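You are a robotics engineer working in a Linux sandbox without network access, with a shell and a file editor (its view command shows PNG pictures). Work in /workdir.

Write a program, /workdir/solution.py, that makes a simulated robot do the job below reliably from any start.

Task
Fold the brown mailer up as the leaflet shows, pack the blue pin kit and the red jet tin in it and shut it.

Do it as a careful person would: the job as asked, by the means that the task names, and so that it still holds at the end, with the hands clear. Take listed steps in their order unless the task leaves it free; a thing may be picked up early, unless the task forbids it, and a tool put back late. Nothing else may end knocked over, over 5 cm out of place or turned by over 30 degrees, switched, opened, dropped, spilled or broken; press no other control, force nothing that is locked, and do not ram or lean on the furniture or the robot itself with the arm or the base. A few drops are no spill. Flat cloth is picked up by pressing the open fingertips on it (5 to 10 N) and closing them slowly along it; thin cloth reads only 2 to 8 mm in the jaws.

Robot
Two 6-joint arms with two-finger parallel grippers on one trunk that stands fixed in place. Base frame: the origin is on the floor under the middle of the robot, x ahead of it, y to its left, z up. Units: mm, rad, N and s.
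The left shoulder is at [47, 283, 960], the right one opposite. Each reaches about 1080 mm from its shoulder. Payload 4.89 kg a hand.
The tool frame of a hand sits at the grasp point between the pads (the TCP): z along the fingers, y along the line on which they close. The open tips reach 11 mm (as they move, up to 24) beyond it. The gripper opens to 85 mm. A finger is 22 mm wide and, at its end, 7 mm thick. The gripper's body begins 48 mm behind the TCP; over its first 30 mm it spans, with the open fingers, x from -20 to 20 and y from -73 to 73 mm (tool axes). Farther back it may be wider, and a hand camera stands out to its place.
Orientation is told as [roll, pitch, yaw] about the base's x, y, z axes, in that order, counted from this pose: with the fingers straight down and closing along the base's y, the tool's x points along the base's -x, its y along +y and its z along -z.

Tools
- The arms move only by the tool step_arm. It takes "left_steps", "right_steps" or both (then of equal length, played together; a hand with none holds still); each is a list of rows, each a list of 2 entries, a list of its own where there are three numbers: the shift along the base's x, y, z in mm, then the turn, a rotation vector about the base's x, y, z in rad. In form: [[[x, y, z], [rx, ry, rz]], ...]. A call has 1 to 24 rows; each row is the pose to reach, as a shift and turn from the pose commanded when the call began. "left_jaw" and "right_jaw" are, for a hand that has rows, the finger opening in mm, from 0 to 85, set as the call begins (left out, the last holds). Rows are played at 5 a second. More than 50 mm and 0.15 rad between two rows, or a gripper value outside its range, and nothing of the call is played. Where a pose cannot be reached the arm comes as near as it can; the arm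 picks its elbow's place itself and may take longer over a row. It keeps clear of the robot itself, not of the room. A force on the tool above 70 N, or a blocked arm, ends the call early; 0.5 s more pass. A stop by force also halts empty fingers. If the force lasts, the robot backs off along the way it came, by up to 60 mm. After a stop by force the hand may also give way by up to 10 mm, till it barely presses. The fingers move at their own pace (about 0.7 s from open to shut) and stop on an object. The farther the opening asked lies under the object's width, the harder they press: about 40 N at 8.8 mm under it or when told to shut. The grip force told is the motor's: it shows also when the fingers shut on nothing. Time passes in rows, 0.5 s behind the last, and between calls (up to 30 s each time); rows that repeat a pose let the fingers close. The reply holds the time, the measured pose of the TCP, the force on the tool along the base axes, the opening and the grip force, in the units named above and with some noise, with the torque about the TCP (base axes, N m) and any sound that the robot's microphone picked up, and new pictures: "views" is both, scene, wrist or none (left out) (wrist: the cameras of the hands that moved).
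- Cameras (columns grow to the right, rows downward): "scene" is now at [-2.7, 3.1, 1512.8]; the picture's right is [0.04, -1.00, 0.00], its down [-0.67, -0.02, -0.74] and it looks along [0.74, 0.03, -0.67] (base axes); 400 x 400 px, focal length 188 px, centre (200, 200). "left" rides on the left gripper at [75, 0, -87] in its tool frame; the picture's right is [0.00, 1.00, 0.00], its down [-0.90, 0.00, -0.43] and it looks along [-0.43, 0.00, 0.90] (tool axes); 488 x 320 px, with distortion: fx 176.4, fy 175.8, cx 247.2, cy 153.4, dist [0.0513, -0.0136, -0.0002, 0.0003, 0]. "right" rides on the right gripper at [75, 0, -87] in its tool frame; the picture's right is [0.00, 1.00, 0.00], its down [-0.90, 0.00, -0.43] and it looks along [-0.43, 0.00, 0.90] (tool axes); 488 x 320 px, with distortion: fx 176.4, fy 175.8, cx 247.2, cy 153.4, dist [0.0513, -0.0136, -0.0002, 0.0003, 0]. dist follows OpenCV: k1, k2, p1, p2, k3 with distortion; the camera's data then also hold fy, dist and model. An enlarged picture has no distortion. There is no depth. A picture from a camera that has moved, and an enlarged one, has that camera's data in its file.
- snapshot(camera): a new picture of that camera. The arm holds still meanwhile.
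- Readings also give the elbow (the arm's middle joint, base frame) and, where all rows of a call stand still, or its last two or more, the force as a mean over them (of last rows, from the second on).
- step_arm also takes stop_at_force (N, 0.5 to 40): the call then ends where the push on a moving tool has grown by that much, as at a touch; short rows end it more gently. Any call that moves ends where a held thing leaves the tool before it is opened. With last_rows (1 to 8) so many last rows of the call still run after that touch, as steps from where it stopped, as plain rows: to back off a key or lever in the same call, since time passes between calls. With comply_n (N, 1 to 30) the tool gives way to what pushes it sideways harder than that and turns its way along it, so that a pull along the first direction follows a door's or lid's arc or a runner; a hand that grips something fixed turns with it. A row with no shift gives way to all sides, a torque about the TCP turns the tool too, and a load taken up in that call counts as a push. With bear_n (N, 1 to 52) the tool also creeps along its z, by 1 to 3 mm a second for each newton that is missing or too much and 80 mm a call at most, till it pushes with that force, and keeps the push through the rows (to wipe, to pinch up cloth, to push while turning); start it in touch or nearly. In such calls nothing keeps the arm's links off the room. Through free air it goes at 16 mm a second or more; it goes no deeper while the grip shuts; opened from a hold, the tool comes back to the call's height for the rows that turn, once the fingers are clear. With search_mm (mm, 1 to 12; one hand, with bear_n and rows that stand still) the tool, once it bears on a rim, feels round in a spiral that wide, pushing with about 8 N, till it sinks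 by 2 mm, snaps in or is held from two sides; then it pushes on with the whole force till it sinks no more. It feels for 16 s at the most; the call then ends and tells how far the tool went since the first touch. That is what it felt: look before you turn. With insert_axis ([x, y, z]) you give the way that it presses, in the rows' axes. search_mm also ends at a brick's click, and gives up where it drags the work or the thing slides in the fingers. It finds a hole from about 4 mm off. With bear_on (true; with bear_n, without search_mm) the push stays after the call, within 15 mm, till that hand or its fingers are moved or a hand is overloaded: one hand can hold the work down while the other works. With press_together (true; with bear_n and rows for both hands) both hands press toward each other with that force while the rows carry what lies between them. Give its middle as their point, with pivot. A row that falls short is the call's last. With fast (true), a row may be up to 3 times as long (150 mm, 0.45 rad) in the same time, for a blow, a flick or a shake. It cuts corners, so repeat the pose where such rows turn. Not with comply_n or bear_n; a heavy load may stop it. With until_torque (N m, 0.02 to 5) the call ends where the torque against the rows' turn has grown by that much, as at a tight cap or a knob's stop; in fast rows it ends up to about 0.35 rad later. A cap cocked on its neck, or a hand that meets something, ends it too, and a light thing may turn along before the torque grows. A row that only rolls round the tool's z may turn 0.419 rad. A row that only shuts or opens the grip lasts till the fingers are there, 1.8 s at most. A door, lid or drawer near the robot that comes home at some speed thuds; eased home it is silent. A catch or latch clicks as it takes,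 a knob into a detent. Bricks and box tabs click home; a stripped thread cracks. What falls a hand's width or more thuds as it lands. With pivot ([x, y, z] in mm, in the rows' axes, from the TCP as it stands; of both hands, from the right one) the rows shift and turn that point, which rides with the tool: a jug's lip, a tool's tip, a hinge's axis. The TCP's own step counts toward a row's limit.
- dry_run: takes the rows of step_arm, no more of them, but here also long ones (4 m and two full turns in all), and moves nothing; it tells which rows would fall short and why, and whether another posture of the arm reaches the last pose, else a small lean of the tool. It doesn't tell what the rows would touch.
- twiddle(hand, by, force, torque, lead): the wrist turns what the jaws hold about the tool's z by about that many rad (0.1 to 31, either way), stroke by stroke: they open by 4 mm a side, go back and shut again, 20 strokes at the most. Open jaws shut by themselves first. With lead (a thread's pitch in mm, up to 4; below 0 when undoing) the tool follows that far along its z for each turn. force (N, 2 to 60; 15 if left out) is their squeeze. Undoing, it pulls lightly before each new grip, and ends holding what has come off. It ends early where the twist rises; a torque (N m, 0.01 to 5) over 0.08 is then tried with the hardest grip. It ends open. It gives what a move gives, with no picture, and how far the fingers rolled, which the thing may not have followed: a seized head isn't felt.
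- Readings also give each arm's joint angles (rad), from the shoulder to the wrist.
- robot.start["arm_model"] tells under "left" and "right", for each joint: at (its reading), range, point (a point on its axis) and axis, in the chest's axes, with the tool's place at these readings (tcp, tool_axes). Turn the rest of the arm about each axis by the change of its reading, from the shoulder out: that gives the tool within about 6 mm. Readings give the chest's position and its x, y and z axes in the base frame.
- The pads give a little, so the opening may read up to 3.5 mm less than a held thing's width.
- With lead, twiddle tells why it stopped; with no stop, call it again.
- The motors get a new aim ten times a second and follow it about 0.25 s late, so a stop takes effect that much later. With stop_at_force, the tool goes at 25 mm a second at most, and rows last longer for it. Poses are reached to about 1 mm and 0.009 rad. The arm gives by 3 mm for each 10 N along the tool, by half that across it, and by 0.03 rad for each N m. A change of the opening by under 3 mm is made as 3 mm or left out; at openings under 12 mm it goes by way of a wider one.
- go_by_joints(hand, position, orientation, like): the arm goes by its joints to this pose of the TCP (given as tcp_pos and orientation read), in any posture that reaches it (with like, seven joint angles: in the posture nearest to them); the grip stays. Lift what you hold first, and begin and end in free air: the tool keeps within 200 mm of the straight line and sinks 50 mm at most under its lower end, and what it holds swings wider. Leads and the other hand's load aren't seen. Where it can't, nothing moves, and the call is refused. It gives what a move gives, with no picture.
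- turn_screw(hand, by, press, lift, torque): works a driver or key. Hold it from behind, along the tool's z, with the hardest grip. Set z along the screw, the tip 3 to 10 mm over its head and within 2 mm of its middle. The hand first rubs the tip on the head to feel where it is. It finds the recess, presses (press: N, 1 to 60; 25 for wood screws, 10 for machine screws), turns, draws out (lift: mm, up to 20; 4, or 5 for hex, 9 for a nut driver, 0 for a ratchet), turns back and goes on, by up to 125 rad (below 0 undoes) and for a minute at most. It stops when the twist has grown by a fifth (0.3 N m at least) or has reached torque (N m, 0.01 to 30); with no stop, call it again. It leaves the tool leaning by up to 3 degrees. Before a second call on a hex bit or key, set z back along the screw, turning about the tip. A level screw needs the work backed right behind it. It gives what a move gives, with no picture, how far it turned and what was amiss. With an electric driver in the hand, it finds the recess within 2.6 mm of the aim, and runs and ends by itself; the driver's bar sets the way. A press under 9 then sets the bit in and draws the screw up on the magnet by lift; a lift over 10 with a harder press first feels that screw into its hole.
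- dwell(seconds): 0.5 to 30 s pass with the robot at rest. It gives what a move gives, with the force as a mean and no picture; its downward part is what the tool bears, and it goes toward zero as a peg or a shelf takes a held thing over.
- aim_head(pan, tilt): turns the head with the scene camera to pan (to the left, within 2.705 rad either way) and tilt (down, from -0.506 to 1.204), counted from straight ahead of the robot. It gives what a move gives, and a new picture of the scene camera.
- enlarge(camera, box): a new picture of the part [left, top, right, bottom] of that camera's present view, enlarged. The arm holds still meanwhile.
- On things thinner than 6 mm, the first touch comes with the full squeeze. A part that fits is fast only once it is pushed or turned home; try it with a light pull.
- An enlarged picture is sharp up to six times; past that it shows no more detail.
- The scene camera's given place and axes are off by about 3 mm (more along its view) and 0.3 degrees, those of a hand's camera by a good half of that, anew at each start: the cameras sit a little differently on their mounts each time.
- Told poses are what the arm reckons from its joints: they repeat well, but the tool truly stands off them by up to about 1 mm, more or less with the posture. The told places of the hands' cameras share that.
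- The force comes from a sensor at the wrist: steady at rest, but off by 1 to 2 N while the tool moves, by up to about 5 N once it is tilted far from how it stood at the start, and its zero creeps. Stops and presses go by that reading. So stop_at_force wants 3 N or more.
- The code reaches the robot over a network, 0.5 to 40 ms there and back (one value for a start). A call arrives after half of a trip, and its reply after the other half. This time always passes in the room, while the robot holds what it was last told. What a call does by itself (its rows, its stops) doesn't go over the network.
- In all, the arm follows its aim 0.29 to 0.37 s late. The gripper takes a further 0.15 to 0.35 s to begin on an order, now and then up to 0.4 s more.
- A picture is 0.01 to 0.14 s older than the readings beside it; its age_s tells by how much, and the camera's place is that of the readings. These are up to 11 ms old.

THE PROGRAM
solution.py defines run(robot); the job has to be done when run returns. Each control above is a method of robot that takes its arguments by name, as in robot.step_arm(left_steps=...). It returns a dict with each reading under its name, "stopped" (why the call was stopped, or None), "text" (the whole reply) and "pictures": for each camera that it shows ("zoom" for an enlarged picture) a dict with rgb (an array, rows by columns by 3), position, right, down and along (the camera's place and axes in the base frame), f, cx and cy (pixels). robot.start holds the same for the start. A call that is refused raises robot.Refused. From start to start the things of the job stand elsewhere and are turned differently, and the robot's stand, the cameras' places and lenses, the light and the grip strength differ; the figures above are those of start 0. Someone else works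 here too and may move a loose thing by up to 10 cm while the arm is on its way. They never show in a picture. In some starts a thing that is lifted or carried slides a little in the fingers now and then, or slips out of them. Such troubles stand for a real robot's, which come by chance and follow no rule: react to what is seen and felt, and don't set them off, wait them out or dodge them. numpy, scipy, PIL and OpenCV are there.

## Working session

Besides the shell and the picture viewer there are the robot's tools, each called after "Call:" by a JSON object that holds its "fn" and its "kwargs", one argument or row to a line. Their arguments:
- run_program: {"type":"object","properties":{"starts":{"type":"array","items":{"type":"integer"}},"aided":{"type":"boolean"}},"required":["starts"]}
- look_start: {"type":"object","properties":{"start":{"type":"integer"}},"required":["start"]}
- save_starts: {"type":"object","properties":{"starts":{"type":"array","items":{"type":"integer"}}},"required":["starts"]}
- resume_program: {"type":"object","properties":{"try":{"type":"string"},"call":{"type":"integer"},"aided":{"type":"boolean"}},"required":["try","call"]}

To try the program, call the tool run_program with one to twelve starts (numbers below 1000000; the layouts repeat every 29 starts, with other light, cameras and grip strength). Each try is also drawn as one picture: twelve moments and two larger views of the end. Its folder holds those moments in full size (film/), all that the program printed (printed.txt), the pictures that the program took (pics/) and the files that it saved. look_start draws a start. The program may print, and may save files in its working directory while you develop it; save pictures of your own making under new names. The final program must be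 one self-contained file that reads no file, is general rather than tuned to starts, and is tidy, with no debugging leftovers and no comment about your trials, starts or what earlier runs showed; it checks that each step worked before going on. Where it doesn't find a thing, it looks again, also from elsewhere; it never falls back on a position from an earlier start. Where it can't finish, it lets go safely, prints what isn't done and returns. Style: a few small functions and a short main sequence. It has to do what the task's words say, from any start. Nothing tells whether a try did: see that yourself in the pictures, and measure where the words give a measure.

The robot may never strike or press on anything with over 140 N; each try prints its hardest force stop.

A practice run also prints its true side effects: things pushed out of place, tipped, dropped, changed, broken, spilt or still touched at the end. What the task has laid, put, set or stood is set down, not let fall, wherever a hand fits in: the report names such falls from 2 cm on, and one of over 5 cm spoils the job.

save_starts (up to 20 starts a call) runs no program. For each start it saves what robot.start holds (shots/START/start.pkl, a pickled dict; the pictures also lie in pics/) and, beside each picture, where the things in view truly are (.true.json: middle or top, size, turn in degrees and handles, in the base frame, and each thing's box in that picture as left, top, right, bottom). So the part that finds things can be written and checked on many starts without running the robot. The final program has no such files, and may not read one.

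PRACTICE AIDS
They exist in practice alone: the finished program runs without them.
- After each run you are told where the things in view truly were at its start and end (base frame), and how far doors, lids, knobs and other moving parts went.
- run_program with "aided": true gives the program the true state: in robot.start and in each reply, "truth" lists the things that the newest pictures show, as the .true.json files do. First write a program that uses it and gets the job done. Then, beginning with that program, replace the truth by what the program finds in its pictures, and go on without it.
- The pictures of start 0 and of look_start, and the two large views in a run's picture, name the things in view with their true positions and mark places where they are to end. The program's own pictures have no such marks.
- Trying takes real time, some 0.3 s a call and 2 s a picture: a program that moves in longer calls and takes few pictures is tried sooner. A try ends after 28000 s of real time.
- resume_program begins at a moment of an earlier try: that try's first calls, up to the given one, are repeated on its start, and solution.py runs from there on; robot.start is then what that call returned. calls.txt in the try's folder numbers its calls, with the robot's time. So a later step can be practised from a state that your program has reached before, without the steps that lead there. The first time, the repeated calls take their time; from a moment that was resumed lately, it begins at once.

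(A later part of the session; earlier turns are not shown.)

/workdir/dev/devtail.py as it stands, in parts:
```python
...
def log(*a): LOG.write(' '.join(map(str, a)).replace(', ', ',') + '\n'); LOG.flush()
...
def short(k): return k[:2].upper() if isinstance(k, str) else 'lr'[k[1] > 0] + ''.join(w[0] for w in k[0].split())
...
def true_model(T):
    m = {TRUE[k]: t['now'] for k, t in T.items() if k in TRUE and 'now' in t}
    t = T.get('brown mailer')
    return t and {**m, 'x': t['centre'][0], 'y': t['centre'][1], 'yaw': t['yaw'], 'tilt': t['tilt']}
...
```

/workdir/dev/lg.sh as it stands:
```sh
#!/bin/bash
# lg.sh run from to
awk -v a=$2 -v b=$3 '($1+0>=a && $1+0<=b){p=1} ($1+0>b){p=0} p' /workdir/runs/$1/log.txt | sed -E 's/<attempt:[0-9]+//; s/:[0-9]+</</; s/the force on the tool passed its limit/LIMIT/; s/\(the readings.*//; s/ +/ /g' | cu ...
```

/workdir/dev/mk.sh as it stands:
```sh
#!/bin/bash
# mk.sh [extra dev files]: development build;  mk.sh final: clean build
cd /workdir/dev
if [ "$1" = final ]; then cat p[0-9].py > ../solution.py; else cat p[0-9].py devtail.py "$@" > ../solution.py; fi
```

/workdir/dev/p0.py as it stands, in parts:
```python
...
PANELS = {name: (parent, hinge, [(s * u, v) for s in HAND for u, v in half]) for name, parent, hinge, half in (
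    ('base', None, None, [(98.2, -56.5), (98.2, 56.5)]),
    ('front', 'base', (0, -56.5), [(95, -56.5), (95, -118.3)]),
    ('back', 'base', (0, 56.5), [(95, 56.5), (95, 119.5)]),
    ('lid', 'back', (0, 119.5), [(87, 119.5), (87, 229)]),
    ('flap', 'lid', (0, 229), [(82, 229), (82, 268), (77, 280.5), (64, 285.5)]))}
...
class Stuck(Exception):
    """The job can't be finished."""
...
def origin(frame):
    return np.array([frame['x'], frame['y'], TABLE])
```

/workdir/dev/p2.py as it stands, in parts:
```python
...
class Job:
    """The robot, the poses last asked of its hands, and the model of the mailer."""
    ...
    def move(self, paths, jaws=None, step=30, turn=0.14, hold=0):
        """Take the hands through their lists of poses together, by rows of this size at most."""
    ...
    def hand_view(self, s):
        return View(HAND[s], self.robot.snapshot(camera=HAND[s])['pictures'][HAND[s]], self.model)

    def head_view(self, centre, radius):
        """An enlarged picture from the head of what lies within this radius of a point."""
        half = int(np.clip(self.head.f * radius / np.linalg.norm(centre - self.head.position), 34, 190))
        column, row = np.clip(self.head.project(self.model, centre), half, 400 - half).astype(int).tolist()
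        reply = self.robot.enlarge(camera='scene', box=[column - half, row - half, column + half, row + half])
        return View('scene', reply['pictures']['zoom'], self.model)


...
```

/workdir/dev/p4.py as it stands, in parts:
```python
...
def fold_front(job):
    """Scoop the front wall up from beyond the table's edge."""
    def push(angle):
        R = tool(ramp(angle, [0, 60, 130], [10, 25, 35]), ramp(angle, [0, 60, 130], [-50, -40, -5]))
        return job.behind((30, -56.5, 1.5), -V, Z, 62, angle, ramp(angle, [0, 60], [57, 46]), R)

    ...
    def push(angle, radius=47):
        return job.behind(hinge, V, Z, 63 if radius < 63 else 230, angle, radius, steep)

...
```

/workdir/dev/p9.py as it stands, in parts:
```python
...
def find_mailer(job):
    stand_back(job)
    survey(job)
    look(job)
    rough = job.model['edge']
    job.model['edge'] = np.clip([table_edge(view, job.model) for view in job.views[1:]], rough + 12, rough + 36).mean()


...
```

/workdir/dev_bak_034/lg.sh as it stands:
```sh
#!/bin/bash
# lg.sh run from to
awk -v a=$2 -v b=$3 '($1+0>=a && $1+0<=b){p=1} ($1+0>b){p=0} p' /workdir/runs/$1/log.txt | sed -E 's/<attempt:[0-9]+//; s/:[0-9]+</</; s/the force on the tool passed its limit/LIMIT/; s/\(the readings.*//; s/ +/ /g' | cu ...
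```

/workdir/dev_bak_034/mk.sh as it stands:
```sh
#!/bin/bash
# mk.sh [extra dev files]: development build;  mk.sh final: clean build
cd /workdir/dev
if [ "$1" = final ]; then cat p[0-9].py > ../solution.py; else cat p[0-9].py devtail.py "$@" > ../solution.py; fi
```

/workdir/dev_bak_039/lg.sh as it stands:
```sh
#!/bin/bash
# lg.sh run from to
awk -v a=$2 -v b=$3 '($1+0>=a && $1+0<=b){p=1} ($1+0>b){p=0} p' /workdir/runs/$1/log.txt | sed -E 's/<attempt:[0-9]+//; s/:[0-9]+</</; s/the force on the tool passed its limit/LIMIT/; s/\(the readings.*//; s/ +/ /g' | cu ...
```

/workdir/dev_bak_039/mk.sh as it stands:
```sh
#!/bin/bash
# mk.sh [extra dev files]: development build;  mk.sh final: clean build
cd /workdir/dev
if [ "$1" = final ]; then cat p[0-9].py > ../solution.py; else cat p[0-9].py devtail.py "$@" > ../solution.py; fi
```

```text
truly, at the end (base frame, mm): brown mailer right wall top middle [622.0, -96.0, 805.0], turned to 83.3 degrees (shut 90.0, open 0.0); brown mailer left wall top middle [623.0, 94.0, 805.0], turned to 86.4 degrees (shut 90.0, open 0.0); brown mailer right outer wall middle [622.0, -99.0, 773.0], turned to 89.6 degrees (shut 90.0, open 0.0); brown mailer left outer wall middle [623.0, 98.0, 773.0], turned to 89.6 degrees (shut 90.0, open 0.0); brown mailer right inner wall middle [622.0, -92.0, 774.0], turned to 96.0 degrees (shut 90.0, open 0.0); brown mailer left inner wall middle [623.0, 91.0, 774.0], turned to 93.0 degrees (shut 90.0, open 0.0); brown mailer lid middle [623.0, -1.0, 802.0], turned to 91.3 degrees (shut 90.0, open 0.0); brown mailer tuck flap middle [569.0, 0.0, 772.0], turned to 88.3 degrees (shut 90.0, open 0.0); brown mailer front wall middle [566.0, 0.0, 773.0], turned to 89.2 degrees (shut 90.0, open 0.0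)
truly, parts that move: brown mailer left inner wall turns from 90 (shut) to 0 (open) degrees: 0 at the start, 0 to 107.1 on the way, 93 at the end; brown mailer left wall top turns from 90 (shut) to 0 (open) degrees: 0 at the start, 0 to 98.2 on the way, 86.4 at the end; brown mailer left back ear turns from 90 (shut) to 0 (open) degrees: 0 at the start, -13.7 to 152.8 on the way, 89.5 at the end; brown mailer left outer wall turns from 90 (shut) to 0 (open) degrees: -0 at the start, -0 to 90.4 on the way, 89.6 at the end; brown mailer left lid wing turns from 90 (shut) to 0 (open) degrees: 0 at the start, -1.5 to 157.1 on the way, 91.1 at the end; brown mailer left front ear turns from 90 (shut) to 0 (open) degrees: -0 at the start, -22.4 to 153.3 on the way, 89.5 at the end; brown mailer back wall turns from 90 (shut) to 0 (open) degrees: -0 at the start, -0.3 to 147.3 on the way, 89.9 at the end; brown mailer lid turns from 90 (shut) to 0 (open) degrees: -0 at the start, -58.4 to 91.3 on the way, 91.3 at the end
The mailer is folded, packed and shut.

start 228: the program ran to its end; ended at 743 s after 357 calls; force stops 1, the hardest at 70 N; side effects: none; picture: runs/040_start228/film.png
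truly, at the start (base frame, mm): brown mailer middle [716.0, 105.0, 741.0], turned -113.0 degrees; blue pin kit middle [807.0, 494.0, 749.0], turned -157.0 degrees; brown mailer inside top [720.0, 103.0, 743.0], turned -113.0 degrees; red jet tin middle [667.0, -299.0, 749.0], turned -169.0 degrees; brown mailer right inner wall middle [640.0, -79.0, 741.0], turned to 0.0 degrees (shut 90.0, open 0.0); brown mailer right wall top middle [653.0, -47.0, 741.0], turned to 0.0 degrees (shut 90.0, open 0.0); brown mailer right outer wall middle [667.0, -15.0, 741.0], turned to -0.0 degrees (shut 90.0, open 0.0); brown mailer right front ear middle [590.0, 27.0, 741.0], turned to -0.0 degrees (shut 90.0, open 0.0); brown mailer right back ear middle [750.0, -39.0, 741.0], turned to 0.0 degrees (shut 90.0, open 0.0); brown mailer right lid wing middle [836.0, -64.0, 741.0], turned to 0.0 degrees (shut 90.0, open 0.0); brown mailer front wall middle [635.0, 139.0, 741.0], turned to 0.0 degrees (shut 90.0, open 0.0); brown mailer back wall middle [798.0, 71.0, 741.0], turned to -0.0 degrees (shut 90.0, open 0.0)
truly, at the end (base frame, mm): brown mailer left wall top middle [674.0, 93.0, 805.0], turned to 85.1 degrees (shut 90.0, open 0.0); brown mailer right wall top middle [671.0, -98.0, 805.0], turned to 84.7 degrees (shut 90.0, open 0.0); brown mailer right outer wall middle [671.0, -101.0, 773.0], turned to 89.6 degrees (shut 90.0, open 0.0); brown mailer left outer wall middle [675.0, 96.0, 773.0], turned to 89.6 degrees (shut 90.0, open 0.0); brown mailer right inner wall middle [671.0, -94.0, 774.0], turned to 94.6 degrees (shut 90.0, open 0.0); brown mailer left inner wall middle [674.0, 89.0, 774.0], turned to 94.2 degrees (shut 90.0, open 0.0); brown mailer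 lid middle [673.0, -3.0, 802.0], turned to 91.2 degrees (shut 90.0, open 0.0); brown mailer back wall middle [729.0, -4.0, 773.0], turned to 91.2 degrees (shut 90.0, open 0.0); brown mailer tuck flap middle [619.0, -2.0, 772.0], turned to 88.4 degrees (shut 90.0, open 0.0); brown mailer front wall middle [616.0, -2.0, 773.0], turned to 89.2 degrees (shut 90.0, open 0.0)
truly, parts that move: brown mailer right inner wall turns from 90 (shut) to 0 (open) degrees: 0 at the start, 0 to 103 on the way, 94.6 at the end; brown mailer right wall top turns from 90 (shut) to 0 (open) degrees: 0 at the start, 0 to 97.8 on the way, 84.7 at the end; brown mailer right outer wall turns from 90 (shut) to 0 (open) degrees: -0 at the start, -0 to 90.4 on the way, 89.6 at the end; brown mailer right front ear turns from 90 (shut) to 0 (open) degrees: -0 at the start, -25.5 to 152.7 on the way, 89.5 at the end; brown mailer right back ear turns from 90 (shut) to 0 (open) degrees: 0 at the start, -21.7 to 155.6 on the way, 89.5 at the end; brown mailer right lid wing turns from 90 (shut) to 0 (open) degrees: 0 at the start, 0 to 159.5 on the way, 92.2 at the end; brown mailer front wall turns from 90 (shut) to 0 (open) degrees: 0 at the start, 0 to 145.6 on the way, 89.2 at the end; brown mailer back wall turns from 90 (shut) to 0 (open) degrees: -0 at the start, -0.2 to 147.2 on the way, 91.2 at the end
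fold_front: stopped in row 4 (left hand): the force on the tool passed its limit at 70 N (the readings are from after the stop); the commanded pose is now the measured one
The mailer is folded, packed and shut.

start 230: the program ran to its end; ended at 751 s after 370 calls; force stops 0; side effects: none; picture: runs/040_start230/film.png
truly, at the start (base frame, mm): brown mailer middle [768.0, 122.0, 741.0], turned 34.0 degrees; blue pin kit middle [908.0, 498.0, 749.0], turned 80.0 degrees; brown mailer inside top [766.0, 126.0, 743.0], turned 34.0 degrees; red jet tin middle [835.0, -149.0, 749.0], turned 106.0 degrees; brown mailer left inner wall middle [604.0, 11.0, 741.0], turned to -0.0 degrees (shut 90.0, open 0.0); brown mailer left front ear middle [718.0, -17.0, 741.0], turned to -0.0 degrees (shut 90.0, open 0.0); brown mailer left wall top middle [632.0, 30.0, 741.0], turned to -0.0 degrees (shut 90.0, open 0.0); brown mailer left outer wall middle [661.0, 50.0, 741.0], turned to -0.0 degrees (shut 90.0, open 0.0); brown mailer left back ear middle [621.0, 127.0, 741.0], turned to 0.0 degrees (shut 90.0, open 0.0); brown mailer front wall middle [818.0, 50.0, 741.0], turned to 0.0 degrees (shut 90.0, open 0.0); brown mailer back wall middle [719.0, 195.0, 741.0], turned to -0.0 degrees (shut 90.0, open 0.0); brown mailer left lid wing middle [579.0, 205.0, 741.0], turned to 0.0 degrees (shut 90.0, open 0.0); brown mailer right front ear middle [916.0, 118.0, 741.0], turned to -0.0 degrees (shut 90.0, open 0.0)
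truly, at the end (base frame, mm): brown mailer left wall top middle [671.0, 94.0, 805.0], turned to 84.7 degrees (shut 90.0, open 0.0); brown mailer right wall top middle [668.0, -96.0, 805.0], turned to 81.5 degrees (shut 90.0, open 0.0); brown mailer left outer wall middle [671.0, 98.0, 773.0], turned to 89.6 degrees (shut 90.0, open 0.0); brown mailer right outer wall middle [668.0, -99.0, 773.0], turned to 89.6 degrees (shut 90.0, open 0.0); brown mailer left inner wall middle [671.0, 91.0, 774.0], turned to 94.6 degrees (shut 90.0, open 0.0); brown mailer right inner wall middle [668.0, -92.0, 775.0], turned to 97.8 degrees (shut 90.0, open 0.0); brown mailer lid middle [670.0, -1.0, 802.0], turned to 91.2 degrees (shut 90.0, open 0.0); brown mailer back wall middle [726.0, -2.0, 773.0], turned to 91.2 degrees (shut 90.0, open 0.0); brown mailer tuck flap middle [616.0, 0.0, 772.0], turned to 88.4 degrees (shut 90.0, open 0.0); brown mailer front wall middle [613.0, 0.0, 773.0], turned to 89.2 degrees (shut 90.0, open 0.0)
truly, parts that move: brown mailer left inner wall turns from 90 (shut) to 0 (open) degrees: -0 at the start, -0 to 100.3 on the way, 94.6 at the end; brown mailer left front ear turns from 90 (shut) to 0 (open) degrees: -0 at the start, -20.1 to 153.5 on the way, 89.5 at the end; brown mailer left wall top turns from 90 (shut) to 0 (open) degrees: -0 at the start, -0 to 98.4 on the way, 84.7 at the end; brown mailer left outer wall turns from 90 (shut) to 0 (open) degrees: -0 at the start, -0 to 90.4 on the way, 89.6 at the end; brown mailer left back ear turns from 90 (shut) to 0 (open) degrees: 0 at the start, -13.6 to 153.2 on the way, 89.5 at the end; brown mailer front wall turns from 90 (shut) to 0 (open) degrees: 0 at the start, 0 to 143.6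 on the way, 89.2 at the end; brown mailer back wall turns from 90 (shut) to 0 (open) degrees: -0 at the start, -0.3 to 147.3 on the way, 91.2 at the end; brown mailer left lid wing turns from 90 (shut) to 0 (open) degrees: 0 at the start, -1.5 to 161.8 on the way, 93.9 at the end
pack: the fingers missed the jet tin
The mailer is folded, packed and shut.
```

```bash
cd /workdir && cp solution.py dev/final_040.py && sed -n 30,70p runs/040_start213/calls.txt | cut -c1-260; cat dev/mont.py; ls runs/040_start213/film
```

```text
30 53.0 s step_arm
31 54.3 s step_arm
32 55.6 s step_arm
33 56.9 s step_arm
34 58.2 s step_arm
35 61.5 s step_arm
36 61.5 s enlarge
37 61.5 s snapshot
38 61.5 s snapshot
39 66.0 s step_arm
40 70.1 s step_arm
41 72.0 s step_arm
42 75.5 s step_arm
43 81.0 s step_arm
44 83.5 s step_arm
45 85.0 s step_arm
46 86.5 s step_arm
47 88.0 s step_arm
48 98.5 s dwell
49 101.4 s step_arm
50 103.1 s step_arm
51 106.6 s step_arm
52 106.6 s enlarge
53 106.6 s snapshot
54 106.7 s snapshot
55 110.0 s step_arm
56 115.5 s step_arm
57 117.8 s step_arm
58 119.5 s step_arm
59 123.4 s step_arm
60 128.1 s step_arm
61 129.8 s step_arm
62 134.5 s step_arm
63 136.2 s step_arm
64 137.5 s step_arm
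65 140.8 s step_arm
66 144.9 s step_arm
67 146.8 s step_arm
68 151.5 s step_arm
69 154.6 s step_arm
70 156.7 s step_arm
import sys, glob, cv2, numpy as np, os
runs=sorted(glob.glob('/workdir/runs/*'))
a=sys.argv[1:]
run=runs[-1]
if a and not a[0].isdigit() and a[0][0]=='r': run=glob.glob('/workdir/runs/'+a[0][1:]+'*')[0]; a=a[1:]
fs=[f for f in sorted(glob.glob(run+'/pics/*.png')) if (int(os.path.basename(f).split('_')[0]) in map(int,a) if a else not os.path.basename(f).startswith('000'))]
n=len(fs); cols=min(n,4 if n>6 else 3); H=400 if n>6 else 480
ims=[]
for f in fs:
    im=cv2.imread(f); k=H/max(im.shape[:2]) 
    im=cv2.resize(im,None,fx=k,fy=k,interpolation=cv2.INTER_CUBIC)
    im=(255*(im/255.)**0.75).astype('u1')
    t=np.zeros((H if any(cv2.imread(q).shape[0]==400 for q in fs) else int(H*.66),H,3),'u1'); t[:im.shape[0],:im.shape[1]]=im[:H,:H]
    cv2.putText(t,os.path.basename(f)[:-4],(4,16),0,.5,(0,255,255),1); ims.append(t)
while len(ims)%cols: ims.append(ims[0]*0)
cv2.imwrite('/workdir/pics/a.png',np.vstack([np.hstack(ims[i:i+cols]) for i in range(0,len(ims),cols)]))
print(run,n)
00_0s.png
01_25s.png
02_61s.png
03_86s.png
04_123s.png
05_164s.png
06_235s.png
07_301s.png
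08_378s.png
09_469s.png
10_646s.png
11_732s.png
```

View /workdir/runs/040_start213/film.png

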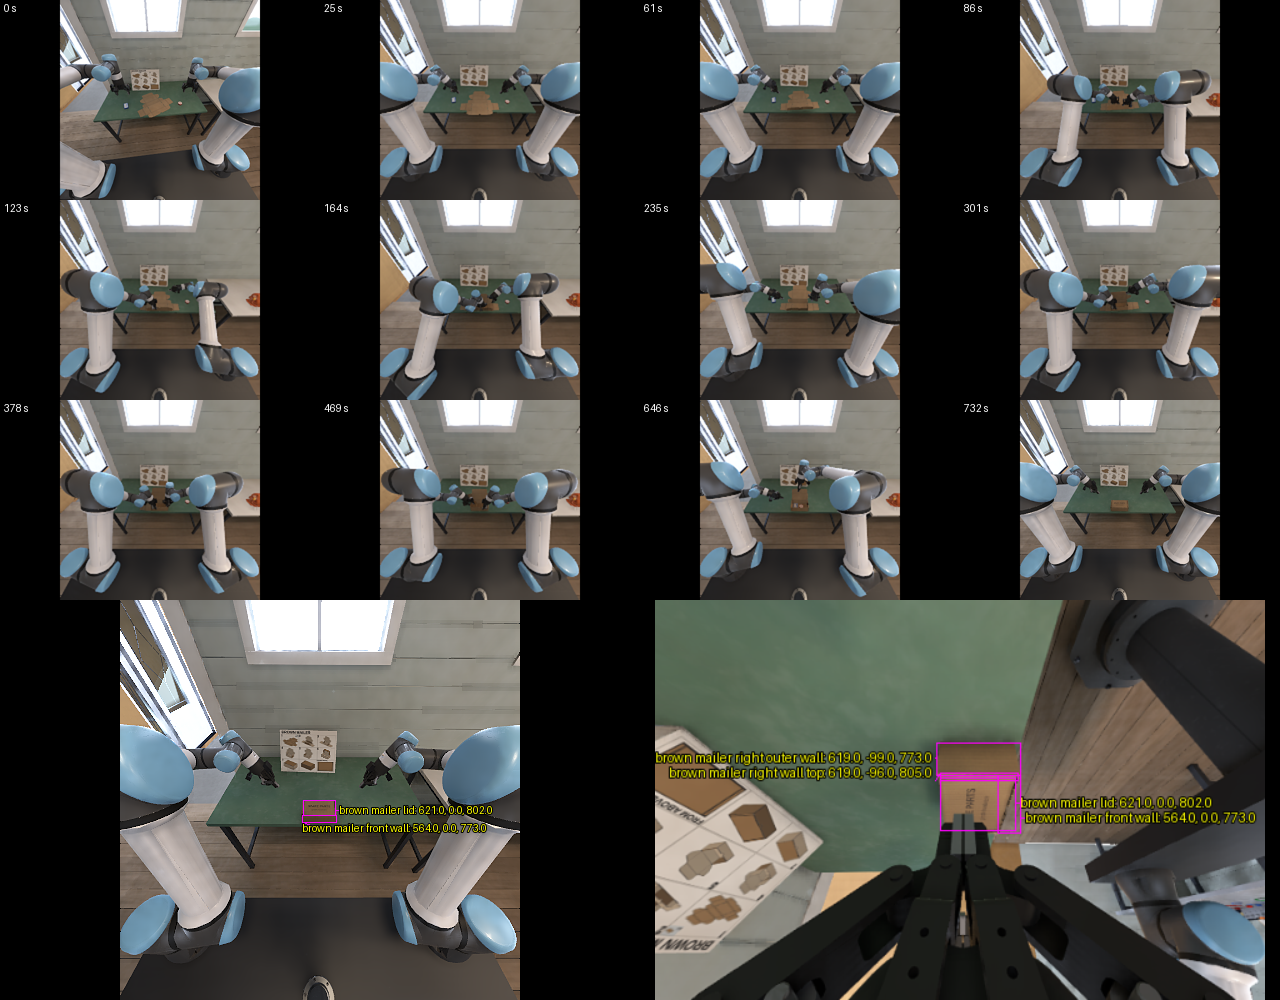

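```bash
cd /workdir/dev && cat devtail.py; cat res.py; cat d5.py; ./lg.sh 039_start110 23 36 260
```

```text
# ---- development harness
import sys, re, pickle, time
LOG = open('log.txt', 'w')
def log(*a): LOG.write(' '.join(map(str, a)).replace(', ', ',') + '\n'); LOG.flush()
def r1(v): return [round(float(x), 1) for x in v]
def short(k): return k[:2].upper() if isinstance(k, str) else 'lr'[k[1] > 0] + ''.join(w[0] for w in k[0].split())
TRUE = {'front wall': 'front', 'back wall': 'back', 'lid': 'lid', 'tuck flap': 'flap', **{f'{HAND[s]} {a}': (b, s) for s in HAND for a, b in (('front ear', 'front ear'), ('back ear', 'back ear'), ('lid wing', 'wing'), ('outer wall', 'outer'), ('wall top', 'top'), ('inner wall', 'inner'))}}
class Spy:
    def __init__(s, robot): s.r = robot; s.start = robot.start; s.Refused = robot.Refused; s.n = 0; s.truth = {}; s.job = None; s.pics = []; s.t0 = time.time(); s.where = {}; s.ang = {}
    def __getattr__(s, name):
        def call(**k):
            r = getattr(s.r, name)(**k); s.n += 1; f = sys._getframe(1); tags = []
            while f:
                n = f.f_code.co_name
                if n not in ('play', 'move', 'ensure', '<lambda>', '<listcomp>', 'run', 'call', '<module>', 'spy_look', 'real_run') and f.f_globals is globals(): tags.append(f'{n}:{f.f_lineno}')
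                f = f.f_back
            for t in r.get('truth') or []:
                nm = t['name'].replace('brown mailer ', ''); s.truth[nm] = t
                if nm in ('brown mailer', 'blue pin kit', 'red jet tin'):
                    if nm in s.where and np.linalg.norm(np.subtract(t['centre'], s.where[nm])) > 8: log('   MOVED', nm, s.where[nm], t['centre'], t['yaw'], t['tilt'])
                    s.where[nm] = t['centre']
            if name in ('step_arm', 'dwell'):
                M = rot(Z, s.job.model['yaw']) if s.job else np.eye(3); o = origin(s.job.model) if s.job else 0; out = []
                for sd in (-1, 1):
                    h = HAND[sd]; R = Rotation.from_euler('xyz', r[h + '_orientation']).as_matrix() @ DOWN; w = r[h + '_width']
                    tip = M.T @ (r[h + '_tcp_pos'] + R[:, 2] * (np.sqrt(57.5 ** 2 - (w / 2 - 5.6) ** 2) - 33) - o); F = M.T @ r[h + '_wrist_force']
                    out.append((f'{h[0]}{r1(tip)}w{w:.0f}' if h + '_steps' in k else '') + (f'{h[0].upper()}{[int(round(x)) for x in F]}' if np.linalg.norm(F) > 4.5 else ''))
                extra = [l for l in r['text'].split('\n') if not l.startswith(('left_', 'right_', 'chest', 'head', 't:', 'pictures', 'stops so far'))]
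                extra = [re.sub(r'(left|right) joints allow[^]]*\]|the force on the tool changed.*|; the commanded pose.*', '', l) for l in extra]
                now = {TRUE[k]: t['now'] for k, t in s.truth.items() if k in TRUE and 'now' in t}
                ch = {k: a for k, a in now.items() if abs(a - s.ang.get(k, 0)) >= 1.5}; s.ang.update(ch)
                log(s.n, '%.0f' % r['t'], '<'.join(t.split(':')[0] if i else t for i, t in enumerate(tags[:2]) if not t.startswith('attempt')), *out, *[f'{short(k)}={a:.0f}' for k, a in ch.items()], *extra)
            else: s.pics.append(s.n)
            return r
        return call
def true_model(T):
    m = {TRUE[k]: t['now'] for k, t in T.items() if k in TRUE and 'now' in t}
    t = T.get('brown mailer')
    return t and {**m, 'x': t['centre'][0], 'y': t['centre'][1], 'yaw': t['yaw'], 'tilt': t['tilt']}
real_look, real_run, real_init, real_find = look, run, Job.__init__, find_item
def look(job, folds=()):
    spy = job.robot; before = dict(job.model); t0 = time.process_time()
    try: real_look(job, folds)
    finally:
        m, T = job.model, true_model(spy.truth)
        pickle.dump(dict(before=before, after=dict(m), folds=list(folds), truth=dict(spy.truth), pics=spy.pics[-3:]), open(f'look{spy.n:03d}.pkl', 'wb'))
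        log(spy.n, 'LOOK', r1([m['x'] - m['edge'], m['y'], wrap(m['yaw'] + 90)]), 'm%s cpu%.0f' % (m.get('matched'), time.process_time() - t0), 'err' if T else '', r1([m['x'] - T['x'], m['y'] - T['y'], wrap(m['yaw'] - T['yaw'])]) if T else '',
            *[f"{short(k)}={m[k]:.0f}" + (f"/{T[k]:.0f}" if T and k in T else '') for k in PANELS if k in m])
def find_item(view, model, item):
    p = real_find(view, model, item); t = SPY.truth.get({'pin kit': 'blue pin kit', 'jet tin': 'red jet tin'}[item.name])
    if p or view.camera != 'scene': log('   find', item.name, view.camera, p and r1([p[k] for k in PLACE]), p and t and r1([p['x'] - t['centre'][0], p['y'] - t['centre'][1], wrap(p['yaw'] - t['yaw'], 180) * (item is KIT)]))
    return p
def init(job, robot): real_init(job, robot); robot.job = job
Job.__init__ = init
def print(*a): log('PRINT', *a); sys.stdout.write(' '.join(map(str, a)) + '\n')
def run(robot):
    global SPY
    SPY = Spy(robot)
    try: (globals().get('dev_run') or real_run)(SPY)
    finally: log('END', 'real %.0f s' % (time.time() - SPY.t0), SPY.job.model.get('edge'))
# res.py run looknumber > header for a resumed driver
import sys, pickle
m=pickle.load(open(f'/workdir/runs/{sys.argv[1]}/look{int(sys.argv[2]):03d}.pkl','rb'))['after']
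print('MODEL =',{k:round(float(v),3) for k,v in m.items()})
print('''def resumed(robot):
    job = Job(robot); job.model = dict(MODEL)
    job.head = View('scene', robot.snapshot(camera='scene')['pictures']['scene'], job.model)
    return job
def stepwise(job, test, views=None):
    real_play = job.play
    def play(rows, jaws, **o):
        if o or not test(rows): return real_play(rows, jaws, **o)
        for i in range(len(next(iter(rows.values())))):
            st = real_play({s: p[i:i + 1] for s, p in rows.items()}, jaws)
            T = true_model(job.robot.truth); log('    T', T['x'], T['y'], T['yaw'], T['tilt'], *[f'{short(k)}={T[k]:.0f}' for k in PANELS if k in T and abs(T[k]) > 2])
            if st: return st
    job.play = play''')
MODEL = {'x': 630.882, 'y': -1.007, 'yaw': -90.192, ('scene', 0): -2.927, ('scene', 1): 0.803, ('scene', 2): 6.919, ('scene', 3): 0.137, ('scene', 4): -0.27, ('scene', 5): -0.3, ('left', 0): -1.175, ('left', 1): -0.639, ('left', 2): -1.402, ('left', 3): -0.06, ('left', 4): 0.087, ('left', 5): -0.009, ('right', 0): -0.083, ('right', 1): -0.874, ('right', 2): -2.152, ('right', 3): -0.087, ('right', 4): -0.113, ('right', 5): 0.128, 'edge': 550.5, 'matched': 428.0, 'front': 91.005, ('front ear', 1): -15.945, ('front ear', -1): -16.449}
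def resumed(robot):
    job = Job(robot); job.model = dict(MODEL)
    job.head = View('scene', robot.snapshot(camera='scene')['pictures']['scene'], job.model)
    return job
def stepwise(job, test, views=None):
    real_play = job.play
    def play(rows, jaws, **o):
        if o or not test(rows): return real_play(rows, jaws, **o)
        for i in range(len(next(iter(rows.values())))):
            st = real_play({s: p[i:i + 1] for s, p in rows.items()}, jaws)
            T = true_model(job.robot.truth); log('    T', T['x'], T['y'], T['yaw'], T['tilt'], *[f'{short(k)}={T[k]:.0f}' for k in PANELS if k in T and abs(T[k]) > 2])
            if st: return st
    job.play = play
def dev_run(robot):
    job = resumed(robot); look(job)
    ears = {(name, s): -12 for name in ('front ear', 'back ear') for s in HAND}
    fold(job, {'back': 65}, {'back': 81, 'lid': -30, **ears}, fold_back)
    for s in HAND:
        ears = (('front ear', s), ('back ear', s))
        fold(job, dict.fromkeys(ears, 65), dict.fromkeys(ears, 87), fold_ears, s)
    s = 1; outer, top, inner = (('outer', s), ('top', s), ('inner', s))
    attempt(job, raise_side, s, leaves={outer: 46, top: 41, inner: 3, 'lid': 0})
    attempt(job, roll_side, s, leaves={outer: 90, top: 83, inner: 97})
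23 LOOK [153.3,34.8,17.4] m424 cpu0 err [2.3,0.8,0.4]
 find pin kit scene [853.9,315.3,169.1] [3.9,0.3,0.1]
 find jet tin scene [874.8,-301.6,179.9] [1.8,-0.6,-0.0]
27 31 slide_blank:555 l[-166.7,74.4,12.5]w0 r[163.0,-78.5,12.6]w0 
28 33 feel<slide_blank r[163.1,-78.0,-0.3]w0 stopped in row 7 (right hand): 
29 35 feel<slide_blank l[-166.8,74.2,-0.4]w0 stopped in row 7 (left hand): 
 MOVED brown mailer [754.0,34.0,741.0] [684.0,-1.0,742.0] -89.0 0
30 40 slide_blank:563 l[-122.6,25.8,-0.4]w0L[-4,-3,8] r[137.9,-199.0,-0.3]w0R[2,3,5] 
31 42 slide_blank:566 l[-164.2,72.1,60.4]w0 r[160.4,-75.7,60.8]w0 
32 45 stand_back<look l[-215.1,20.0,200.5]w0 r[215.6,20.1,200.2]w0 
35 LOOK [83.4,-0.2,1.3] m348 cpu0 err [2.4,0.8,0.3]
 find pin kit scene [853.9,315.2,169.1] [3.9,0.2,0.1]
 find jet tin scene [874.9,-301.1,170.6] [1.9,-0.1,-0.0]
```

```bash
cd /workdir/dev && ./lg.sh 039_start110 36 54 260; for r in ../runs/039_*; do echo $r; grep -E "bend_over<fold_front|wait<bend_over" $r/log.txt | head -4 | sed -E 's/ +/ /g' | cut -c1-150; done; cat ../runs/040_start228/calls.txt | sed -n 25,62p | tr '\n' ';'; cat ../runs/040_start213/calls.txt | sed -n 10,32p | tr '\n' ';'
```

```text
39 49 pin<fold_front l[-4.5,22.2,48.2]w0 
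40 53 feel<descend l[-4.7,22.2,13.5]w0 
41 55 pin<fold_front l[-4.7,22.6,4.9]w0L[1,-6,17] 
42 58 fold_front:621 L[1,-5,18] r[29.7,-145.8,20.6]w0 
43 64 feel<descend L[1,-4,17] r[29.5,-139.9,-29.0]w0 
44 68 fold_front:623 L[4,4,15] r[29.7,-38.6,46.3]w0 FR=124 
45 70 bend_over<fold_front L[3,4,15] r[29.8,-33.0,42.1]w0 FR=131 
46 71 bend_over<fold_front L[4,4,15] r[30.0,-27.9,38.6]w0R[0,-6,4] rfe=-5 lfe=-5 FR=138 
47 73 bend_over<fold_front L[4,6,14] r[29.9,-22.8,34.5]w0R[1,-9,7] rfe=-19 lfe=-19 FR=144 
48 83 wait<bend_over L[4,5,15] R[1,-6,7] rfe=-23 lfe=-23
49 86 fold_front:625 L[3,5,15] r[60.1,-100.4,109.6]w0 rfe=-10 lfe=-10 FR=86 
50 88 fold_front:626 l[-30.0,9.8,109.8]w0 
51 91 stand_back<look l[-214.8,25.5,200.3]w0 r[215.2,14.2,199.6]w0 
54 LOOK [85.9,-0.9,2.8] m426 cpu1 err [2.9,1.1,-0.2] FR=87/86 rfe=-10/-10 lfe=-9/-10
../runs/039_start110
../runs/039_start114
../runs/039_start88
../runs/039_start90
../runs/039_start91
../runs/039_start92
../runs/039_start93
../runs/039_start94
../runs/039_start95
../runs/039_start97
25 28.3 s enlarge;26 28.3 s enlarge;27 31.4 s step_arm;28 33.4 s step_arm;29 35.6 s step_arm;30 41.0 s step_arm;31 42.8 s step_arm;32 44.0 s step_arm;33 47.4 s step_arm;34 47.4 s enlarge;35 47.5 s snapshot;36 47.5 s snapshot;37 47.9 s enlarge;38 48.0 s enlarge;39 48.0 s enlarge;40 51.5 s step_arm;41 55.5 s step_arm;42 57.3 s step_arm;43 60.9 s step_arm;44 66.3 s step_arm;45 70.9 s step_arm;46 72.3 s step_arm;47 73.7 s step_arm;48 75.1 s step_arm;49 76.3 s step_arm;50 77.5 s step_arm;51 78.8 s step_arm;52 80.1 s step_arm;53 83.3 s step_arm;54 83.3 s enlarge;55 83.4 s snapshot;56 83.4 s snapshot;57 87.6 s step_arm;58 91.6 s step_arm;59 93.2 s step_arm;60 96.6 s step_arm;61 102.0 s step_arm;62 104.5 s step_arm;10 9.8 s step_arm;11 12.0 s step_arm;12 14.3 s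 step_arm;13 19.8 s step_arm;14 21.1 s step_arm;15 24.4 s step_arm;16 24.4 s enlarge;17 24.4 s snapshot;18 24.5 s snapshot;19 24.8 s enlarge;20 24.9 s enlarge;21 24.9 s enlarge;22 28.4 s step_arm;23 32.5 s step_arm;24 34.4 s step_arm;25 38.2 s step_arm;26 43.8 s step_arm;27 48.5 s step_arm;28 50.0 s step_arm;29 51.5 s step_arm;30 53.0 s step_arm;31 54.3 s step_arm;32 55.6 s step_arm;
```

```bash
cd /workdir/runs && grep -l "passed its limit" 03*/log.txt; for f in $(grep -l "passed its limit" 03[4-9]*/log.txt); do echo $f; grep -B4 -A2 "passed its limit" $f | sed -E 's/ +/ /g' | cut -c1-200 | head -12; done; for r in 039_*; do echo $r; grep -E "bend_over" $r/log.txt | head -4 | tail -2| sed -E 's/ +/ /g' | cut -c1-150; done
```

```text
034_start38/log.txt
034_start42/log.txt
034_start51/log.txt
034_start56/log.txt
038_start56/log.txt
034_start38/log.txt
55 79 feel:363<descend:370 l[-4.8,22.0,13.9]w0 
56 80 pin:571<fold_front:596 l[-4.7,22.2,5.1]w0L[-1,-7,17] 
57 85 fold_front:599<attempt:840 L[-1,-7,17] r[30.6,-109.9,-29.2]w0 
 MOVED brown mailer [634.0,-1.0,741.0] [646.0,-3.0,741.0] -87.0 0
58 90 fold_front:600<attempt:840 r[30.5,-22.8,37.7]w0 stopped in row 23 (left hand): the force on the tool passed its limit at 70 N (the readings are from after the stop)
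PRINT fold_front: stopped in row 23 (left hand): the force on the tool passed its limit at 70 N (the readings are from after the stop); the commanded pose is now the measured one
59 91 set_jaw:374<let_go:379 r[30.5,-23.0,37.8]w0 
60 92 let_go:380<withdraw:410 r[70.7,-29.9,107.4]w0 
034_start42/log.txt
40 53 pin:569<fold_front:596 l[-4.9,21.8,48.0]w0 
41 57 feel:363<descend:370 l[-5.2,22.0,14.1]w0 
42 59 pin:571<fold_front:596 l[-5.2,22.1,5.3]w0L[0,-6,18] 
43 64 fold_front:599<attempt:840 L[1,-5,18] r[30.0,-110.3,-29.3]w0 
44 69 fold_front:600<attempt:840 r[29.9,-22.1,38.6]w0 stopped in row 23 (left hand): the force on the tool passed its limit at 70 N (the readings are from after the stop)
PRINT fold_front: stopped in row 23 (left hand): the force on the tool passed its limit at 70 N (the readings are from after the stop); the commanded pose is now the measured one
45 70 set_jaw:374<let_go:379 r[29.9,-22.6,39.0]w0 
46 72 let_go:380<withdraw:410 r[70.4,-28.8,107.8]w0 
034_start51/log.txt
54 75 feel:363<descend:370 l[-4.5,22.5,13.9]w0 
55 77 pin:571<fold_front:596 l[-4.4,22.3,5.1]w0L[0,-6,18] 
56 81 fold_front:599<attempt:840 L[1,-6,18] r[29.4,-109.5,-29.4]w0 
 MOVED brown mailer [635.0,0.0,741.0] [643.0,-2.0,741.0] -86.0 0
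57 85 fold_front:600<attempt:840 r[29.2,-26.5,39.9]w0 stopped in row 22 (left hand): the force on the tool passed its limit at 70 N (the readings are from after the stop)
PRINT fold_front: stopped in row 22 (left hand): the force on the tool passed its limit at 70 N (the readings are from after the stop); the commanded pose is now the measured one
58 87 set_jaw:374<let_go:379 r[29.2,-27.0,39.4]w0 
59 88 let_go:380<withdraw:410 r[69.8,-33.1,109.2]w0 
034_start56/log.txt
 find jet tin scene [832.4,-302.8,170.3] [0.4,-2.8,0.0]
54 81 pin:569<fold_front:596 l[-5.0,21.9,48.0]w0 
55 85 feel:363<descend:370 l[-5.0,21.8,13.6]w0 
56 87 pin:571<fold_front:596 l[-5.0,21.9,5.3]w0L[-2,-8,13] 
57 91 fold_front:599<attempt:840 L[-1,-5,2] r[29.2,-153.6,9.3]w0R[1,-5,7] stopped in row 18 (right hand): the force on the tool passed its limit at 78 N (the readings are from after the stop)
PRINT fold_front: stopped in row 18 (right hand): the force on the tool passed its limit at 78 N (the readings are from after the stop); the commanded pose is now the measured one
58 92 set_jaw:374<let_go:379 L[-2,-5,2] r[29.2,-152.9,9.1]w0R[0,-4,6] 
59 94 let_go:380<withdraw:410 L[-1,-4,3] r[40.4,-207.2,63.3]w0 
--
65 LOOK [86.4,-2.0,1.4] m342 cpu1 err [-0.0,-2.0,0.4] fr=1/0 rfe=0/0 lfe=1/0
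66 104 pin:569<fold_front:596 l[-4.5,21.6,46.7]w0 
67 109 feel:363<descend:370 l[-5.5,21.8,12.3]w0 
038_start56/log.txt
58 97 fold_front:614 L[1,-1,12] r[29.8,-38.8,46.3]w0 FR=122 
59 98 bend_over:596<fold_front L[1,-1,11] r[29.9,-32.4,42.5]w0R[-1,-4,1] FR=130 
60 100 bend_over:596<fold_front L[1,-1,11] r[29.9,-27.6,38.8]w0R[0,-7,3] FR=137 rfe=-4 lfe=-4 
61 101 bend_over:596<fold_front L[1,0,11] r[29.8,-23.0,34.3]w0R[1,-10,7] FR=143 rfe=-17 lfe=-17 
62 103 bend_over:596<fold_front L[-2,-4,1] r[29.7,-18.3,34.0]w0R[0,-1,5] rfe=-22 lfe=-22 stopped in row 4 (left hand): the force on the tool passed its limit at 70 N (the readings are from after the s
PRINT fold_front: stopped in row 4 (left hand): the force on the tool passed its limit at 70 N (the readings are from after the stop); the commanded pose is now the measured one
63 104 set_jaw:375<let_go r[29.8,-19.0,34.6]w0R[1,-2,6] rfe=-20 lfe=-20 
64 105 let_go:381<withdraw r[70.5,-24.3,102.7]w0 FR=82 rfe=-9 lfe=-9 
039_start110
47 73 bend_over:603<fold_front L[4,6,14] r[29.9,-22.8,34.5]w0R[1,-9,7] rfe=-19 lfe=-19 FR=144 
48 83 wait:387<bend_over L[4,5,15] R[1,-6,7] rfe=-23 lfe=-23
039_start114
61 100 bend_over:603<fold_front L[3,4,14] r[29.5,-22.5,34.2]w0R[0,-8,5] FR=143 rfe=-16 lfe=-16 
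62 110 wait:387<bend_over L[3,4,14] R[-1,-6,4] rfe=-20 lfe=-20
039_start88
48 75 bend_over:603<fold_front L[2,4,16] r[29.8,-23.2,34.4]w0R[0,-11,3] lfe=-16 rfe=-16 FR=143 
49 86 wait:387<bend_over L[2,4,17] R[-1,-9,2] lfe=-19 rfe=-19
039_start90
65 94 bend_over:603<fold_front L[0,3,16] r[29.8,-23.2,34.0]w0R[-1,-11,5] lfe=-16 rfe=-16 FR=143 
66 105 wait:387<bend_over L[0,3,16] R[-1,-9,4] lfe=-19 rfe=-19
039_start91
48 78 bend_over:603<fold_front L[-2,5,13] r[29.5,-23.2,34.0]w0R[1,-10,5] lfe=-16 FR=143 rfe=-16 
49 89 wait:387<bend_over L[-2,5,13] R[1,-8,4] lfe=-19 rfe=-19
039_start92
65 98 bend_over:603<fold_front L[0,2,14] r[29.3,-23.2,33.7]w0R[0,-11,4] rfe=-17 FR=143 lfe=-17 
66 109 wait:387<bend_over L[0,3,14] R[-1,-9,3] rfe=-21 lfe=-21
039_start93
48 72 bend_over:603<fold_front L[1,4,16] r[29.3,-23.0,34.6]w0R[2,-10,5] lfe=-14 FR=142 rfe=-14 
49 83 wait:387<bend_over L[1,4,15] R[2,-9,4] lfe=-17 rfe=-17
039_start94
48 77 bend_over:603<fold_front L[-1,3,17] r[29.4,-23.0,34.1]w0R[0,-9,7] lfe=-16 FR=143 rfe=-16 
49 88 wait:387<bend_over L[-1,4,17] R[0,-7,5] lfe=-20 rfe=-20
039_start95
34 54 bend_over:603<fold_front L[-2,7,15] r[39.6,-23.9,45.2]w86R[3,-12,7] rfe=-18 lfe=-18 FR=144 
35 64 wait:387<bend_over L[-2,7,15] R[1,-10,7] rfe=-23 lfe=-23
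039_start97
30 51 bend_over:603<fold_front L[-2,0,14] r[29.6,-21.9,34.8]w0R[0,-7,5] rfe=-13 FR=141 lfe=-13 
31 61 wait:387<bend_over L[-2,0,14] R[0,-6,5]
```

```bash
cd /workdir/dev && ./lg.sh 039_start95 0 36 200; cat > d6.py <<'E'
def bend_over(job, push, start, end):
    for angle in range(start, end, 2):
        try: job.move({1: [push(angle + 2)]})
        except Fumble as e: log('FUMBLE', e); break
        job.robot.snapshot(camera='right')
        T = true_model(job.robot.truth); log('    T', angle + 2, T['x'], T['y'], T['yaw'], T['tilt'], *[f'{short(k)}={T[k]:.0f}' for k in PANELS if k in T and abs(T[k]) > 2])
    job.head_view(origin(job.model), 100); job.hand_view(-1)
    raise Stuck('x')
def dev_run(robot):
    job = Job(robot); find_mailer(job)
    try: fold_front(job)
    except Stuck: pass
E
./mk.sh d6.py
```

```text
1 3 stand_back<find_mailer l[-215.2,19.9,200.5]w0 r[214.9,20.7,199.6]w0 
3 6 stand_back<look l[-191.3,100.8,200.1]w0 r[205.3,-64.3,200.5]w0 
6 LOOK [147.1,-24.8,21.8] m395 cpu0 err [2.1,-1.8,-0.2]
 find pin kit scene [755.0,305.6,64.6] [3.0,-2.4,0.6]
 find jet tin scene [858.4,-296.0,155.0] [4.4,-1.0,-0.0]
10 10 slide_blank:555 l[-166.7,73.9,12.1]w0 r[163.2,-77.8,12.5]w0 
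11 12 feel<slide_blank r[163.4,-77.8,0.4]w0 stopped in row 7 (right hand): 
12 14 feel<slide_blank l[-166.3,73.8,-0.1]w0 stopped in row 7 (left hand): 
 MOVED brown mailer [676.0,-23.0,741.0] [631.0,-1.0,741.0] -89.0 0
13 19 slide_blank:563 l[-164.8,82.0,-0.4]w0L[-3,-2,6] r[76.2,-161.5,0.1]w0R[2,3,6] 
14 20 slide_blank:566 l[-164.3,72.2,59.6]w0 r[160.8,-75.9,59.3]w0 
15 23 stand_back<look l[-214.8,19.8,200.3]w0 r[215.0,19.6,199.9]w0 
18 LOOK [82.0,-2.5,1.0] m345 cpu0 err [2.4,-1.5,0.0]
 find pin kit scene [755.2,306.0,64.7] [3.2,-2.0,0.7]
24 27 locate<square_up r[330.9,74.1,273.1]w85 
 find jet tin right [856.7,-296.7,52.1] [2.7,-1.7,0.0]
26 30 pin<fold_front l[-4.8,22.6,48.0]w0 
27 34 feel<descend l[-4.8,22.5,13.3]w0 
28 36 pin<fold_front l[-4.7,22.3,5.1]w0L[-1,-4,19] 
29 40 fold_front:621 L[0,-4,19] r[31.6,-154.9,28.8]w85R[-4,-2,0] 
30 45 feel<descend L[-1,-3,19] r[31.9,-150.1,-20.1]w85 
31 50 fold_front:623 L[2,6,15] r[37.5,-40.5,56.4]w86R[-4,-5,1] FR=128 
32 51 bend_over<fold_front L[2,7,15] r[38.0,-34.7,53.4]w86R[-2,-8,2] rfe=-2 lfe=-2 FR=136 
33 52 bend_over<fold_front L[0,6,16] r[39.1,-29.2,49.4]w86R[1,-10,4] rfe=-9 lfe=-9 FR=140 
34 54 bend_over<fold_front L[-2,7,15] r[39.6,-23.9,45.2]w86R[3,-12,7] rfe=-18 lfe=-18 FR=144 
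35 64 wait<bend_over L[-2,7,15] R[1,-10,7] rfe=-23 lfe=-23
36 68 fold_front:625 L[-2,6,16] r[64.5,-103.3,120.3]w85 rfe=-10 lfe=-10 FR=86 
 MOVED brown mailer [638.0,-2.0,742.0] [626.0,2.0,742.0] -90.0 0
 MOVED brown mailer [626.0,3.0,742.0] [623.0,3.0,759.0] -90.0 18
 MOVED brown mailer [623.0,3.0,759.0] [625.0,2.0,751.0] -90.0 9
 MOVED brown mailer [629.0,4.0,751.0] [630.0,4.0,741.0] -90.0 0
 MOVED brown mailer [626.0,1.0,744.0] [627.0,3.0,761.0] -90.0 11
 MOVED brown mailer [627.0,3.0,761.0] [626.0,1.0,745.0] -90.0 2
 MOVED brown mailer [626.0,2.0,741.0] [627.0,2.0,749.0] -90.0 7
 MOVED brown mailer [626.0,1.0,742.0] [626.0,-1.0,758.0] -90.0 10
 MOVED brown mailer [626.0,-1.0,758.0] [626.0,1.0,742.0] -90.0 0
 MOVED brown mailer [625.0,2.0,741.0] [626.0,2.0,749.0] -90.0 8
 find pin kit scene [754.7,307.1,64.7] [2.7,-0.9,0.7]
 find pin kit left [752.5,304.6,64.6] [0.5,-3.4,0.6]
 MOVED blue pin kit [754.0,308.0,749.0] [626.0,10.0,832.0] 0.0 12
 MOVED blue pin kit [626.0,10.0,832.0] [626.0,11.0,773.0] 0.0 12
 MOVED blue pin kit [626.0,11.0,773.0] [625.0,11.0,761.0] 0.0 12
 MOVED blue pin kit [625.0,10.0,761.0] [626.0,10.0,752.0] 0.0 0
 MOVED blue pin kit [627.0,10.0,752.0] [627.0,46.0,752.0] -2.0 0
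 find jet tin right [854.1,-295.9,180.0] [0.1,-0.9,-0.0]
 find jet tin right [855.1,-295.8,141.2] [1.1,-0.8,-0.0]
 MOVED red jet tin [854.0,-296.0,749.0] [629.0,-22.0,834.0] 27.0 12
 MOVED red jet tin [629.0,-22.0,834.0] [629.0,-22.0,774.0] 27.0 12
 MOVED red jet tin [629.0,-22.0,774.0] [629.0,-22.0,757.0] 27.0 10
PRINT The mailer is folded,packed and shut.
END real 1396 s 551.48
```

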